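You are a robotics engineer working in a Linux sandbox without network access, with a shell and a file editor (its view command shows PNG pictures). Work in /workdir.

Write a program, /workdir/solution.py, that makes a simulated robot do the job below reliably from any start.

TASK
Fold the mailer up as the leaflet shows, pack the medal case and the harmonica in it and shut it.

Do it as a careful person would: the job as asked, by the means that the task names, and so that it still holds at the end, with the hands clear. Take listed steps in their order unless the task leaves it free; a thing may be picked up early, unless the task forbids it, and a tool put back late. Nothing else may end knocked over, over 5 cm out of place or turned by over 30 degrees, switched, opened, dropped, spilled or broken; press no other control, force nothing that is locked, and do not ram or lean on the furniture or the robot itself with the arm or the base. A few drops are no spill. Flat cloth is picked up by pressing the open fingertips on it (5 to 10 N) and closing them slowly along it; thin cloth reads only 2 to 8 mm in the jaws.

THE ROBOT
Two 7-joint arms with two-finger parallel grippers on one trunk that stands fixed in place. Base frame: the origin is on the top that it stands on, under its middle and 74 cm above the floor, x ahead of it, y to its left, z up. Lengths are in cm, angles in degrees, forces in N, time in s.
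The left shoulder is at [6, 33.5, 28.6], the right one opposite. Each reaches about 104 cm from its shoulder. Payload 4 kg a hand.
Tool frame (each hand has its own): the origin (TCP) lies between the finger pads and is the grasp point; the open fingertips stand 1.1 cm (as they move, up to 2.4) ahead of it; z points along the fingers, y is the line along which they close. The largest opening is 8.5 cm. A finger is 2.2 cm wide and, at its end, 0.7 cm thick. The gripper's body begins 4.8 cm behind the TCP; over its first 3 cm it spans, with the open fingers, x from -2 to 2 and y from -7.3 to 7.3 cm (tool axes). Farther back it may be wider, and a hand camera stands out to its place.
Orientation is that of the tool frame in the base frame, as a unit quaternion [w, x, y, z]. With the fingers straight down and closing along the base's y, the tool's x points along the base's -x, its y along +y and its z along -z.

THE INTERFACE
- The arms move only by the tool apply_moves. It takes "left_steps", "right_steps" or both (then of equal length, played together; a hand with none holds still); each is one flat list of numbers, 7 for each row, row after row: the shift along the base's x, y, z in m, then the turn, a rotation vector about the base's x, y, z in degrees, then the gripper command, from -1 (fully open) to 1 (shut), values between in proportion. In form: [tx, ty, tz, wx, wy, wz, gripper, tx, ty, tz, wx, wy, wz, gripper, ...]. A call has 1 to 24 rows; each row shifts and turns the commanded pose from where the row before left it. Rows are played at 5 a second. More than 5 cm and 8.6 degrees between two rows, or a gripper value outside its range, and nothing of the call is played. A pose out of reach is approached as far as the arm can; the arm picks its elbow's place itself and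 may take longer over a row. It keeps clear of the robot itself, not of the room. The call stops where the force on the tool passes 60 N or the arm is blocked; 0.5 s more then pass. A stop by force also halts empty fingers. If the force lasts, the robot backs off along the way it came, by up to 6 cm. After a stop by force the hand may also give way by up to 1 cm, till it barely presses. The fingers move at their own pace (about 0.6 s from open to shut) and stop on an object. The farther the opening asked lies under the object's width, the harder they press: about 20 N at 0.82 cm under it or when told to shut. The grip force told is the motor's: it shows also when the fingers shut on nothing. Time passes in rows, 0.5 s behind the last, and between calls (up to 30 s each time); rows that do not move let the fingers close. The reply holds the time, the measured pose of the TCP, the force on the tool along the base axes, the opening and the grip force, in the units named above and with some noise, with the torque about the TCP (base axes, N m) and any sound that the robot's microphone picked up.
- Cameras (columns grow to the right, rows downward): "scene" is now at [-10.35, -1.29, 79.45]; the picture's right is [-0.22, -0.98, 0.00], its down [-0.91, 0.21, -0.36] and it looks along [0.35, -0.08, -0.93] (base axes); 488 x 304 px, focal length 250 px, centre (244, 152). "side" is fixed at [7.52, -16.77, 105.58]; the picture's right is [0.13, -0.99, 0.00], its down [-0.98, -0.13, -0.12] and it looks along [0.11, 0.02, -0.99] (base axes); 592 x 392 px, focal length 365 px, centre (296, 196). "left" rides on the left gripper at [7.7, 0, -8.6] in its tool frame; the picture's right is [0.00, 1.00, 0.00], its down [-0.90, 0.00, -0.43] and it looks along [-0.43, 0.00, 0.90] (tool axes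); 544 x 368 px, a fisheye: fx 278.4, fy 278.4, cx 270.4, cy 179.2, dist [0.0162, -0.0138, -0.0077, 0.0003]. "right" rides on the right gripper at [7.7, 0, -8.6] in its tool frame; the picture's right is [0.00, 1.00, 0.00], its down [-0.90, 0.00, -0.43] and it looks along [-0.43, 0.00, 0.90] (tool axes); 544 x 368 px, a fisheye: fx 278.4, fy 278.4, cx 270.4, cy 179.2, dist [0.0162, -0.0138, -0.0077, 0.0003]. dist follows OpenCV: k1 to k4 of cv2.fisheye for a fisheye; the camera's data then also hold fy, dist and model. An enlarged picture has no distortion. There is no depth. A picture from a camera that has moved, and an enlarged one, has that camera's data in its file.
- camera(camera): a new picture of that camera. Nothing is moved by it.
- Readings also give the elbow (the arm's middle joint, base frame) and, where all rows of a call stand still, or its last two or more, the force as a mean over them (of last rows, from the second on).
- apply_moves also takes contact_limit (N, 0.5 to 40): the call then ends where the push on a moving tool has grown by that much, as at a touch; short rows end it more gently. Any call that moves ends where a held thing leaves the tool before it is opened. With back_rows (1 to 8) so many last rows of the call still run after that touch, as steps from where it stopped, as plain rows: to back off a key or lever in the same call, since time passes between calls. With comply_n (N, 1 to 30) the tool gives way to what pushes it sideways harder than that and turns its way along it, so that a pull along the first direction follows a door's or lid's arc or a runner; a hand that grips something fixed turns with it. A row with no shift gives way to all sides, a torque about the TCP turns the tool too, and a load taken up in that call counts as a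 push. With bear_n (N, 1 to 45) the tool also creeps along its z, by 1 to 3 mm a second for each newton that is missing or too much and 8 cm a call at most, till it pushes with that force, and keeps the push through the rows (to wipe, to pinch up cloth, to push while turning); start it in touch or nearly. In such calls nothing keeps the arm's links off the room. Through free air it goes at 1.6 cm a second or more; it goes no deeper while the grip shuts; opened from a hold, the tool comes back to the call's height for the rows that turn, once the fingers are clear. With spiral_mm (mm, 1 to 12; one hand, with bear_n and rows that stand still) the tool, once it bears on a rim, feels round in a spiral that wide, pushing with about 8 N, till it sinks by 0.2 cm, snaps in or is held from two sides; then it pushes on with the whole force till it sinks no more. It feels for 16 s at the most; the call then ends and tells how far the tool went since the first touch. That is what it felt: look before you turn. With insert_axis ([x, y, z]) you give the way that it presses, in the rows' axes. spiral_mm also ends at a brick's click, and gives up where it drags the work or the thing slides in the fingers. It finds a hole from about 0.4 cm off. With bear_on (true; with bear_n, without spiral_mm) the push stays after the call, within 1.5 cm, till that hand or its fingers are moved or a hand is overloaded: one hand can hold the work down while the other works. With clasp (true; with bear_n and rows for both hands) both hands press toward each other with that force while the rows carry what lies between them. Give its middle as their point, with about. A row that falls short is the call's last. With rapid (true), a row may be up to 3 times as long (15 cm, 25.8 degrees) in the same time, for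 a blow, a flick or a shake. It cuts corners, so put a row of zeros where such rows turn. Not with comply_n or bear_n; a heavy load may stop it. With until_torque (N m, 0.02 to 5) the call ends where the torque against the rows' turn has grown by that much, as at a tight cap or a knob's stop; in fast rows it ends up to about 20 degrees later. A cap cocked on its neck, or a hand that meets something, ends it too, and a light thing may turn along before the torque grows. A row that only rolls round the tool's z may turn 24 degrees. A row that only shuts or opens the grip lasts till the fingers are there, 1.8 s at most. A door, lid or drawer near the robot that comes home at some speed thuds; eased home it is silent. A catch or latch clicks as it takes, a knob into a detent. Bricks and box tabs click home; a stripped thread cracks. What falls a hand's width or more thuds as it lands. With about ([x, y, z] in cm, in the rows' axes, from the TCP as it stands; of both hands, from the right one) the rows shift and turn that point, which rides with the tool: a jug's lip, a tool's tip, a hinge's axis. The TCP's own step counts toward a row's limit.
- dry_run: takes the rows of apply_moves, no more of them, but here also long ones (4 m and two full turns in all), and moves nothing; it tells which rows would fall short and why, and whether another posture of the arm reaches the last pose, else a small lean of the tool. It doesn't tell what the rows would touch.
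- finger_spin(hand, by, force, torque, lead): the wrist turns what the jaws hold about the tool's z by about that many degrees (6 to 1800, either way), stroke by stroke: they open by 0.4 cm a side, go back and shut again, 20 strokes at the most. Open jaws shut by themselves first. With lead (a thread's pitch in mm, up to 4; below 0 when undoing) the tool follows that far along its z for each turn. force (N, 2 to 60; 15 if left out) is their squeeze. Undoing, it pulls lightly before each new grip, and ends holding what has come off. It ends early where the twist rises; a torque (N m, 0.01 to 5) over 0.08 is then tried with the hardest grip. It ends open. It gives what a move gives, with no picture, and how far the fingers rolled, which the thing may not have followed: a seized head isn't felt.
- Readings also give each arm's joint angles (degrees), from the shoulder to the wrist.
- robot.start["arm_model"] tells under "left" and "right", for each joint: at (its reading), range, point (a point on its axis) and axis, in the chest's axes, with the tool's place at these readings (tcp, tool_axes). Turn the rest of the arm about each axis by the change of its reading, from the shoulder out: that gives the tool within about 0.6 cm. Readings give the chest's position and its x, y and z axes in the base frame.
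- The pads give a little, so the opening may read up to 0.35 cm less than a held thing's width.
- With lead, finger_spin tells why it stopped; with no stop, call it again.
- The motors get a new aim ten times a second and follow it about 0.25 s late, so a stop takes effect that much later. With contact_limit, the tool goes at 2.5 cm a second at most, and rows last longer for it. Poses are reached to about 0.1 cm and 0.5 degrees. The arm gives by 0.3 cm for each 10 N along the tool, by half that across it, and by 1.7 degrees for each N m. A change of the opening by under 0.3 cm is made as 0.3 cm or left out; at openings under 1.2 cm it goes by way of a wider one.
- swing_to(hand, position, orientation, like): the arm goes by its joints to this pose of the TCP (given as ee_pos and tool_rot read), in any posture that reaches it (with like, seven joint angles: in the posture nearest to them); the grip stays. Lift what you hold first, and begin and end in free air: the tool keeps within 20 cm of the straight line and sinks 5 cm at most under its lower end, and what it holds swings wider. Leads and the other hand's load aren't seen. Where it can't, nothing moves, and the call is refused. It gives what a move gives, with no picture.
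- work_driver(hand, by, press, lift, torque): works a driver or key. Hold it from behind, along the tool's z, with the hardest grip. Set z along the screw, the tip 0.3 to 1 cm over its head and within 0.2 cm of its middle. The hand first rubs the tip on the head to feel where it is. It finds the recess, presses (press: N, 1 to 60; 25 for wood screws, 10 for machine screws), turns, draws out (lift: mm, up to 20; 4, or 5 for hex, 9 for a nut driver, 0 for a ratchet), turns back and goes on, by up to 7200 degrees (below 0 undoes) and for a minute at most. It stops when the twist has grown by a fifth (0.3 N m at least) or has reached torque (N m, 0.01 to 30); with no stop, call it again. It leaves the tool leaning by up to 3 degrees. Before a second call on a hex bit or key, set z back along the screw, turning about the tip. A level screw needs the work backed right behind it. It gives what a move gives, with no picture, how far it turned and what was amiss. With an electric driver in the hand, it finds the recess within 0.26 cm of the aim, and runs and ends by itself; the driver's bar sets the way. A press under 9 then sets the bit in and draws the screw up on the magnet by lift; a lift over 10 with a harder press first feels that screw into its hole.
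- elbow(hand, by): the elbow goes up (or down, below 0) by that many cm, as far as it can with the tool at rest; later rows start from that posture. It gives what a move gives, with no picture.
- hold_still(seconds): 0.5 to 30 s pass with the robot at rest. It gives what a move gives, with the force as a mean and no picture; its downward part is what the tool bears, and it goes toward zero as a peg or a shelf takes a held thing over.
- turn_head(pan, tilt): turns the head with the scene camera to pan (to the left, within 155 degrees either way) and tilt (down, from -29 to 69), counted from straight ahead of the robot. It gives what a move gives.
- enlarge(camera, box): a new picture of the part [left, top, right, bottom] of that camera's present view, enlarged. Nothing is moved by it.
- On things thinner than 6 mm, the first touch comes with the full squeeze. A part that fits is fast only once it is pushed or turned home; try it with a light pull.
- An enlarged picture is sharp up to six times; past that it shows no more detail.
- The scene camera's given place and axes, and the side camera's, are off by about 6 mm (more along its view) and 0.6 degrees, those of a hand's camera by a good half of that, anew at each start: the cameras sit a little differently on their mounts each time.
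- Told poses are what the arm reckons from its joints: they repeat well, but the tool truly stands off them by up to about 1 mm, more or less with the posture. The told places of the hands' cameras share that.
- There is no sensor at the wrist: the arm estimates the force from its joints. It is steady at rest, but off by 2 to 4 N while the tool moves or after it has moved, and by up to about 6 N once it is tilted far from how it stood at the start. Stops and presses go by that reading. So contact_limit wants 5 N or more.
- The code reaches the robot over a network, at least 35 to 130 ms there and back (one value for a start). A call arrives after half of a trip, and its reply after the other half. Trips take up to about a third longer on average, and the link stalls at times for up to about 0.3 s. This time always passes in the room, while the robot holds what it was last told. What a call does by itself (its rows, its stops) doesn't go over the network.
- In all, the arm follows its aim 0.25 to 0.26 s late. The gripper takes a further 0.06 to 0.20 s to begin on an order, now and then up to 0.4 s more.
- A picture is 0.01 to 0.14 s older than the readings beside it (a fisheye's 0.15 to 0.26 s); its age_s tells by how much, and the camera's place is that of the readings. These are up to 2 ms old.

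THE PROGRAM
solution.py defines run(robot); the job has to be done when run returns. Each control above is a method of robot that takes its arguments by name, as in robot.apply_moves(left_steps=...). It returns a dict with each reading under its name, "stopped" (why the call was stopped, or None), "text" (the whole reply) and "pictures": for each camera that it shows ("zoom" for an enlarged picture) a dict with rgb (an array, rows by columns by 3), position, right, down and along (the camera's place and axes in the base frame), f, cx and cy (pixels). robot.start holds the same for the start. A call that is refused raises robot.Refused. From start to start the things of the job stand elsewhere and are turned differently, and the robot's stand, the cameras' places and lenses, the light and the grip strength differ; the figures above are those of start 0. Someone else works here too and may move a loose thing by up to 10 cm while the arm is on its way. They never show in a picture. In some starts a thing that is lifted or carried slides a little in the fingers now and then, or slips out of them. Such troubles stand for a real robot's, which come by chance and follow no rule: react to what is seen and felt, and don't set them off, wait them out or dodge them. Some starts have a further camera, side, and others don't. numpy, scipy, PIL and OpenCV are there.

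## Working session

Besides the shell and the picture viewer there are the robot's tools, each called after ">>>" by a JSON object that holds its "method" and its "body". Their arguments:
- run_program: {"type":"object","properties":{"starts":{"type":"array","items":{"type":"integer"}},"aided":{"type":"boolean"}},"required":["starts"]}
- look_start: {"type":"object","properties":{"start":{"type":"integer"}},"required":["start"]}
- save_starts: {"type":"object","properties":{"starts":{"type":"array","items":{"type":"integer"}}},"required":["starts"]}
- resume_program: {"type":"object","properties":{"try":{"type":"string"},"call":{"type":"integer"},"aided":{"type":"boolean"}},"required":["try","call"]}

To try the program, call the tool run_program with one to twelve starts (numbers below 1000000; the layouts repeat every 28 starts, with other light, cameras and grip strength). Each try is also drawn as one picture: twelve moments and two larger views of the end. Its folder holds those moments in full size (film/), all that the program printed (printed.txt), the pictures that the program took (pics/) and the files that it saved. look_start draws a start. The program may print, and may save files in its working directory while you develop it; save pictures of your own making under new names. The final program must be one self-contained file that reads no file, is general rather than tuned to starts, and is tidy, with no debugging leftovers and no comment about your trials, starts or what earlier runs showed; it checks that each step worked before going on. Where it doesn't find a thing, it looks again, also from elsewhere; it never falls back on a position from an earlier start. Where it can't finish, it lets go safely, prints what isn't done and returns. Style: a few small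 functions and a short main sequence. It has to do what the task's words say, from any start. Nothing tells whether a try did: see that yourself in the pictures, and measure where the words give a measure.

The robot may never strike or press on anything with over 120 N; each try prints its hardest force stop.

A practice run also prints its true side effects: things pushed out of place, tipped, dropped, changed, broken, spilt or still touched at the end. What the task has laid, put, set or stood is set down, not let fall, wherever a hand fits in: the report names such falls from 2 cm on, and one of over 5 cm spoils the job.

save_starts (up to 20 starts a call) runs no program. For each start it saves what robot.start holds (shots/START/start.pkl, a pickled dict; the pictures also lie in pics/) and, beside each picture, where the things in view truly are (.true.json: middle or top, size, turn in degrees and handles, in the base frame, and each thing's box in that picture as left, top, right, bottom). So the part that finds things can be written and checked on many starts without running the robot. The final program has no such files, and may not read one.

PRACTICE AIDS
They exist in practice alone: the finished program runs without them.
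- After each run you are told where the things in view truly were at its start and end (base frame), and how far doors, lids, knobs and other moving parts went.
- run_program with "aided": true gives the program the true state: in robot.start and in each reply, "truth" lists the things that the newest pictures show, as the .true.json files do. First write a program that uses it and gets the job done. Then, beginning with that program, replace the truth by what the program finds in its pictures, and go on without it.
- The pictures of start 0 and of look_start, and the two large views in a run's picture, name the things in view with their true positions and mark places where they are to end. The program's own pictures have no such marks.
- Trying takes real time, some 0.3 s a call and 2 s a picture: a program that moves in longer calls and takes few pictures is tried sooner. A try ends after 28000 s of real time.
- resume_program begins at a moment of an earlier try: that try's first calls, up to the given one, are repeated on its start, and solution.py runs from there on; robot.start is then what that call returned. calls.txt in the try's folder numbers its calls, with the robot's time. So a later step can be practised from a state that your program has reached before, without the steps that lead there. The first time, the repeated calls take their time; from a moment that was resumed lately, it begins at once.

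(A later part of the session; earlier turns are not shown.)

>>> {"method": "run_program", "body": {"starts": [1033,1042,1043]}}

```text
start 1033: the program ran to its end; ended at 1296 s after 520 calls; force stops 0; side effects: none; picture: runs/136_start1033/film.png
truly, at the start (base frame, cm): mailer middle [15.8, 3.4, 0.2], turned 110.0 degrees; medal case middle [23.8, -27.5, 1.0], turned -83.0 degrees; mailer inside top [15.4, 3.2, 0.3], turned 110.0 degrees; harmonica middle [14.6, 33.5, 1.0], turned -76.0 degrees; mailer left front ear middle [27.9, -4.4, 0.2], turned to -0.0 degrees (shut 90.0, open 0.0); mailer left inner wall middle [22.5, -14.8, 0.2], turned to 0.0 degrees (shut 90.0, open 0.0); mailer left wall top middle [21.3, -11.6, 0.2], turned to 0.0 degrees (shut 90.0, open 0.0); mailer left outer wall middle [20.1, -8.4, 0.2], turned to -0.0 degrees (shut 90.0, open 0.0); mailer right front ear middle [19.9, 17.2, 0.2], turned to -0.0 degrees (shut 90.0, open 0.0); mailer front wall middle [24.0, 6.4, 0.2], turned to 0.0 degrees (shut 90.0, open 0.0); mailer left back ear middle [11.6, -10.4, 0.2], turned to 0.0 degrees (shut 90.0, open 0.0)
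truly, at the end (base frame, cm): mailer middle [21.8, 0.0, 0.2], turned -90.0 degrees; medal case middle [21.7, -0.2, 1.3], turned 1.0 degrees; mailer inside top [22.2, 0.0, 0.3], turned -90.0 degrees; harmonica middle [19.5, -0.2, 3.2], turned 90.0 degrees; fan vane middle [-6.5, -71.3, 3.0], turned 90.0 degrees; fan vane middle [-6.5, -83.7, 3.0], turned -90.0 degrees; fan vane middle [-13.5, -71.3, 3.0], turned 90.0 degrees; vane holder middle [-13.5, -77.5, 1.3], turned 90.0 degrees; fan vane middle [-13.5, -83.7, 3.0], turned -90.0 degrees; fan vane middle [-20.5, -71.3, 3.0], turned 90.0 degrees; fan vane middle [-20.5, -83.7, 3.0], turned -90.0 degrees
truly, parts that move: mailer left front ear turns from 90 (shut) to 0 (open) degrees: -0 at the start, -20.7 to 164 on the way, 89.5 at the end; mailer left inner wall turns from 90 (shut) to 0 (open) degrees: 0 at the start, -0.1 to 109.8 on the way, 97.3 at the end; mailer left wall top turns from 90 (shut) to 0 (open) degrees: 0 at the start, -2.4 to 98.3 on the way, 81.9 at the end; mailer left outer wall turns from 90 (shut) to 0 (open) degrees: -0 at the start, -0.1 to 90.5 on the way, 89.6 at the end; mailer right front ear turns from 90 (shut) to 0 (open) degrees: -0 at the start, -20.7 to 155.6 on the way, 89.5 at the end; mailer front wall turns from 90 (shut) to 0 (open) degrees: 0 at the start, 0 to 145.5 on the way, 89.4 at the end; mailer left back ear turns from 90 (shut) to 0 (open) degrees: 0 at the start, -21.8 to 167.5 on the way, 89.5 at the end; mailer left lid wing turns from 90 (shut) to 0 (open) degrees: 0 at the start, -5.3 to 172 on the way, 103.3 at the end

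start 1042: the program ran to its end; ended at 1238 s after 487 calls; force stops 1, the hardest at 60 N; side effects: none; picture: runs/136_start1042/film.png
truly, at the start (base frame, cm): mailer middle [22.7, 19.8, 0.2], turned 55.0 degrees; medal case middle [7.3, -11.1, 1.0], turned -136.0 degrees; mailer inside top [22.4, 20.1, 0.3], turned 55.0 degrees; harmonica middle [1.6, 55.7, 1.0], turned -98.0 degrees; mailer left front ear middle [23.2, 5.5, 0.2], turned to -0.0 degrees (shut 90.0, open 0.0); mailer front wall middle [29.9, 14.8, 0.2], turned to 0.0 degrees (shut 90.0, open 0.0); mailer right inner wall middle [33.9, 35.7, 0.2], turned to 0.0 degrees (shut 90.0, open 0.0); mailer right front ear middle [36.4, 24.3, 0.2], turned to -0.0 degrees (shut 90.0, open 0.0); mailer left outer wall middle [15.5, 9.6, 0.2], turned to -0.0 degrees (shut 90.0, open 0.0); mailer right wall top middle [31.9, 32.9, 0.2], turned to 0.0 degrees (shut 90.0, open 0.0); mailer left wall top middle [13.5, 6.8, 0.2], turned to 0.0 degrees (shut 90.0, open 0.0); mailer left inner wall middle [11.5, 4.0, 0.2], turned to 0.0 degrees (shut 90.0, open 0.0); mailer right outer wall middle [29.9, 30.1, 0.2], turned to -0.0 degrees (shut 90.0, open 0.0); mailer right back ear middle [22.2, 34.2, 0.2], turned to 0.0 degrees (shut 90.0, open 0.0); mailer left back ear middle [9.0, 15.4, 0.2], turned to 0.0 degrees (shut 90.0, open 0.0); mailer back wall middle [15.5, 24.9, 0.2], turned to -0.0 degrees (shut 90.0, open 0.0)
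truly, at the end (base frame, cm): mailer middle [21.7, -0.1, 0.2], turned -89.0 degrees; medal case middle [22.2, -0.1, 1.3], turned 1.0 degrees; mailer inside top [22.1, 0.0, 0.3], turned -89.0 degrees; harmonica middle [19.7, 0.2, 3.2], turned 91.0 degrees; fan vane middle [-1.5, -58.7, 3.0], turned -90.0 degrees; fan vane middle [-8.5, -58.7, 3.0], turned -90.0 degrees; pyramid base middle [-6.0, -80.0, 1.1], turned 90.0 degrees; fan vane middle [-1.5, -46.3, 3.0], turned 90.0 degrees; vane holder middle [-8.5, -52.5, 1.3], turned 90.0 degrees; fan vane middle [-15.5, -58.7, 3.0], turned -90.0 degrees; fan vane middle [-8.5, -46.3, 3.0], turned 90.0 degrees; fan vane middle [-15.5, -46.3, 3.0], turned 90.0 degrees
truly, parts that move: mailer left front ear turns from 90 (shut) to 0 (open) degrees: -0 at the start, -16.6 to 167.4 on the way, 89.5 at the end; mailer front wall turns from 90 (shut) to 0 (open) degrees: 0 at the start, 0 to 143.9 on the way, 89.4 at the end; mailer right inner wall turns from 90 (shut) to 0 (open) degrees: 0 at the start, -0.1 to 110 on the way, 89.3 at the end; mailer right front ear turns from 90 (shut) to 0 (open) degrees: -0 at the start, -16.6 to 156.9 on the way, 89.5 at the end; mailer left outer wall turns from 90 (shut) to 0 (open) degrees: -0 at the start, -0.2 to 90.6 on the way, 89.6 at the end; mailer right wall top turns from 90 (shut) to 0 (open) degrees: 0 at the start, -2.1 to 97.9 on the way, 90 at the end; mailer left wall top turns from 90 (shut) to 0 (open) degrees: 0 at the start, -2.9 to 98.2 on the way, 83.5 at the end; mailer left inner wall turns from 90 (shut) to 0 (open) degrees: 0 at the start, -0.1 to 107.7 on the way, 95.8 at the end

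start 1043: the program ran to its end; ended at 1325 s after 566 calls; force stops 2, the hardest at 60 N; side effects: none; picture: runs/136_start1043/film.png
truly, at the start (base frame, cm): mailer middle [16.1, 9.1, 0.2], turned 120.0 degrees; medal case middle [15.1, -19.7, 1.0], turned -43.0 degrees; mailer inside top [15.8, 8.9, 0.3], turned 120.0 degrees; harmonica middle [23.0, 50.6, 1.0], turned -155.0 degrees; mailer left front ear middle [29.4, 3.4, 0.2], turned to -0.0 degrees (shut 90.0, open 0.0); mailer front wall middle [23.8, 13.4, 0.2], turned to 0.0 degrees (shut 90.0, open 0.0); mailer left wall top middle [24.1, -4.8, 0.2], turned to 0.0 degrees (shut 90.0, open 0.0); mailer left outer wall middle [22.3, -1.8, 0.2], turned to -0.0 degrees (shut 90.0, open 0.0); mailer left inner wall middle [25.8, -7.8, 0.2], turned to 0.0 degrees (shut 90.0, open 0.0); mailer right front ear middle [18.0, 23.3, 0.2], turned to -0.0 degrees (shut 90.0, open 0.0); mailer left back ear middle [14.3, -5.2, 0.2], turned to 0.0 degrees (shut 90.0, open 0.0); mailer back wall middle [8.5, 4.7, 0.2], turned to -0.0 degrees (shut 90.0, open 0.0); mailer right outer wall middle [9.9, 19.9, 0.2], turned to -0.0 degrees (shut 90.0, open 0.0)
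truly, at the end (base frame, cm): mailer middle [22.1, -0.1, 0.2], turned -89.0 degrees; medal case middle [22.5, -0.3, 1.3], turned 180.0 degrees; mailer inside top [22.5, -0.1, 0.3], turned -89.0 degrees; harmonica middle [20.4, 0.0, 3.2], turned 91.0 degrees; fan vane middle [-1.5, -68.7, 3.0], turned -90.0 degrees; fan vane middle [-1.5, -56.3, 3.0], turned 90.0 degrees; fan vane middle [-8.5, -68.7, 3.0], turned -90.0 degrees; vane holder middle [-8.5, -62.5, 1.3], turned 90.0 degrees; fan vane middle [-8.5, -56.3, 3.0], turned 90.0 degrees; fan vane middle [-15.5, -68.7, 3.0], turned -90.0 degrees; pyramid base middle [-6.0, -90.0, 1.1], turned 90.0 degrees; fan vane middle [-15.5, -56.3, 3.0], turned 90.0 degrees
truly, parts that move: mailer left front ear turns from 90 (shut) to 0 (open) degrees: -0 at the start, -16.8 to 163.8 on the way, 89.5 at the end; mailer front wall turns from 90 (shut) to 0 (open) degrees: 0 at the start, 0 to 144 on the way, 89.3 at the end; mailer left wall top turns from 90 (shut) to 0 (open) degrees: 0 at the start, -2 to 98.1 on the way, 82.3 at the end; mailer left outer wall turns from 90 (shut) to 0 (open) degrees: -0 at the start, -0.1 to 90.4 on the way, 89.6 at the end; mailer left inner wall turns from 90 (shut) to 0 (open) degrees: 0 at the start, 0 to 103.4 on the way, 97 at the end; mailer right front ear turns from 90 (shut) to 0 (open) degrees: -0 at the start, -16.8 to 154.6 on the way, 89.5 at the end; mailer left back ear turns from 90 (shut) to 0 (open) degrees: 0 at the start, -23.1 to 166.2 on the way, 89.5 at the end; mailer back wall turns from 90 (shut) to 0 (open) degrees: -0 at the start, -0 to 146.1 on the way, 90.9 at the end
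```

```bash
cd /workdir; for s in 1033 1042 1043; do echo "== $s"; cat runs/136_start$s/printed.txt; ls runs/136_start$s/pics | tail -4; done; cat /tmp/g7.py; python3 /tmp/g7.py runs/136 1033 1042 1043
```

```text
== 1033
519_zoom.json
519_zoom.png
577_left.json
577_left.png
== 1042
484_zoom.json
484_zoom.png
539_left.json
539_left.png
== 1043
566_zoom.json
566_zoom.png
621_left.json
621_left.png
import sys,cv2,json,numpy as np
d=sys.argv[1]; ims=[]
for n in sys.argv[2:]:
    import glob
    f=glob.glob(f'{d}/pics/{n}_*.png')[0]; im=cv2.imread(f); j=json.load(open(f[:-3]+'json')); print(n,np.round(j['position'],1),np.round(j['along'],2))
    s=min(400/im.shape[1],300/im.shape[0]); im=cv2.resize(im,None,fx=s,fy=s,interpolation=cv2.INTER_AREA); im=np.pad(im,((0,300-im.shape[0]),(0,400-im.shape[1]),(0,0))); cv2.putText(im,n,(3,18),0,.6,(0,200,255),2); ims.append(im)
ims+=[ims[0]*0]*(-len(ims)%4); cv2.imwrite('/workdir/v/a.png',np.vstack([np.hstack(ims[i:i+4]) for i in range(0,len(ims),4)]))Traceback (most recent call last):
  File "/tmp/g7.py", line 5, in <module>
    f=glob.glob(f'{d}/pics/{n}_*.png')[0]; im=cv2.imread(f); j=json.load(open(f[:-3]+'json')); print(n,np.round(j['position'],1),np.round(j['along'],2))
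      ~~~~~~~~~~~~~~~~~~~~~~~~~~~~~~~~^^^
IndexError: list index out of range
```

View /workdir/runs/136_start1042/film.png

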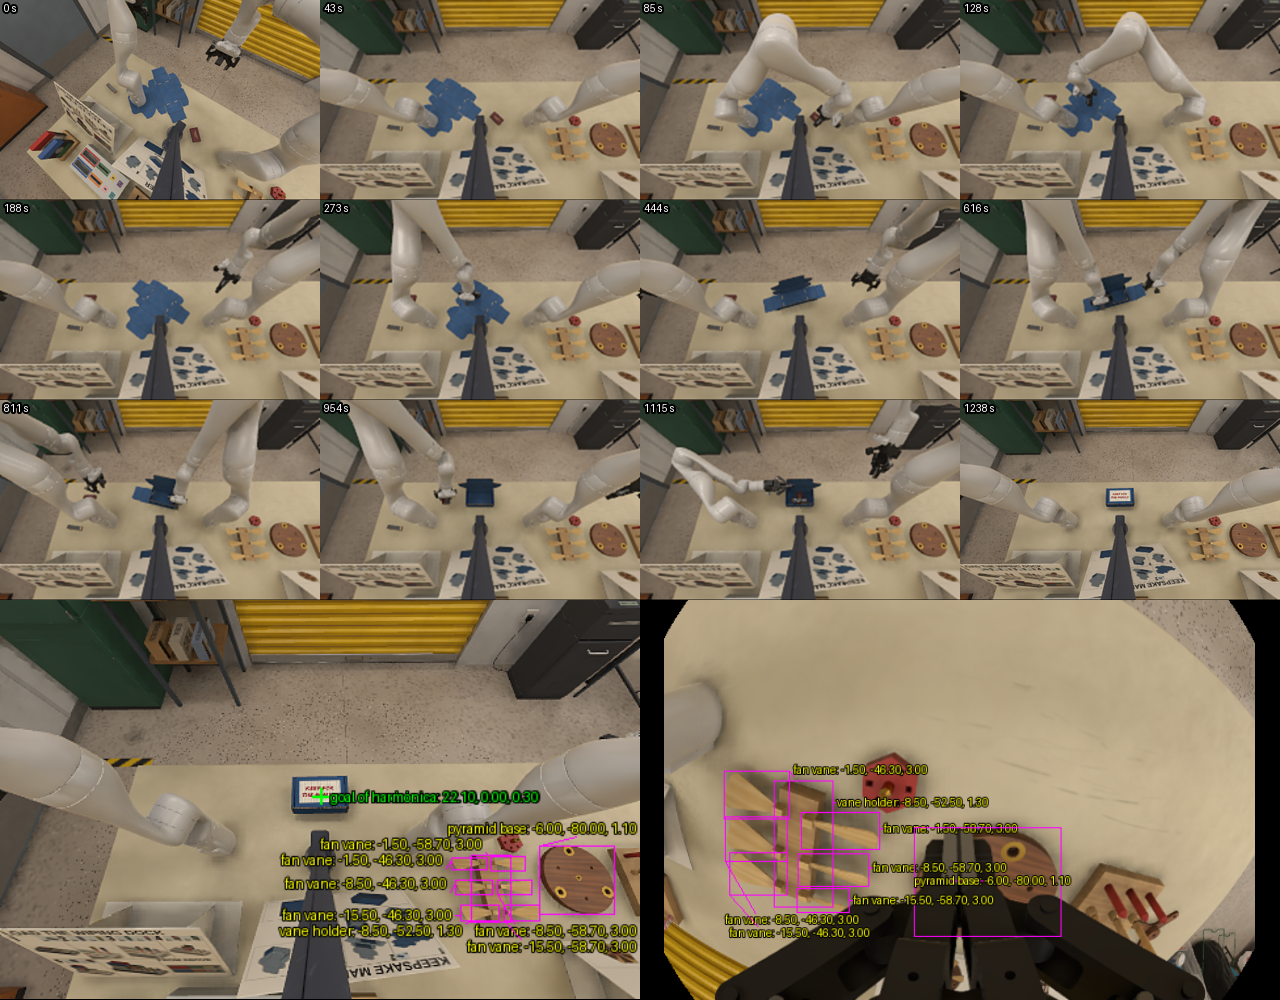

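```bash
cd /workdir; python3 -c "
import cv2,numpy as np
cv2.imwrite('v/a.png',np.hstack([cv2.imread(f'runs/136_start{s}/pics/{n}_left.png') for s,n in((1033,577),(1042,539),(1043,621))]))"
```

```text
(no output)
```

View /workdir/v/a.png

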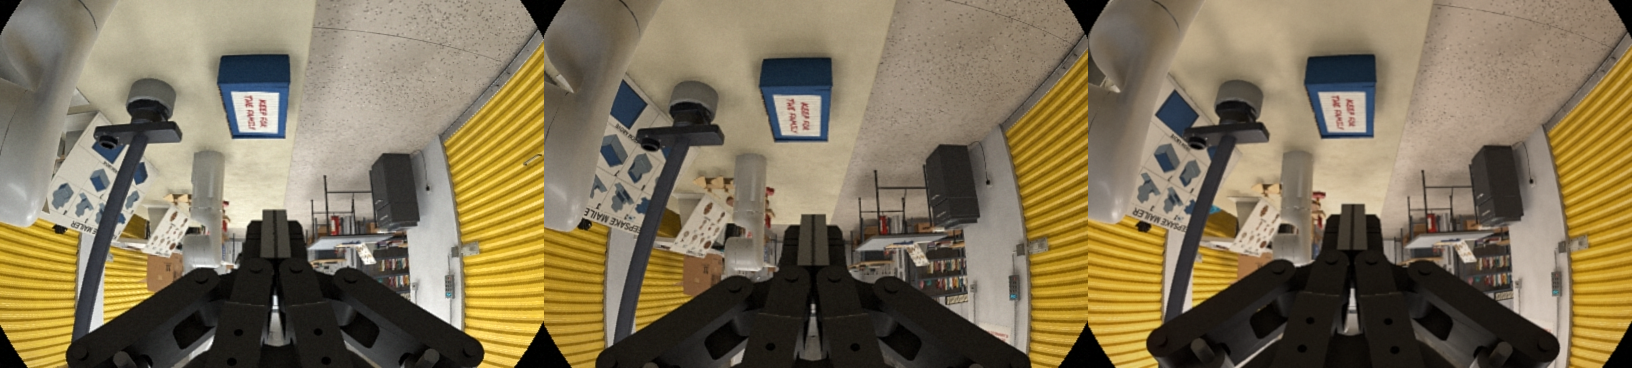

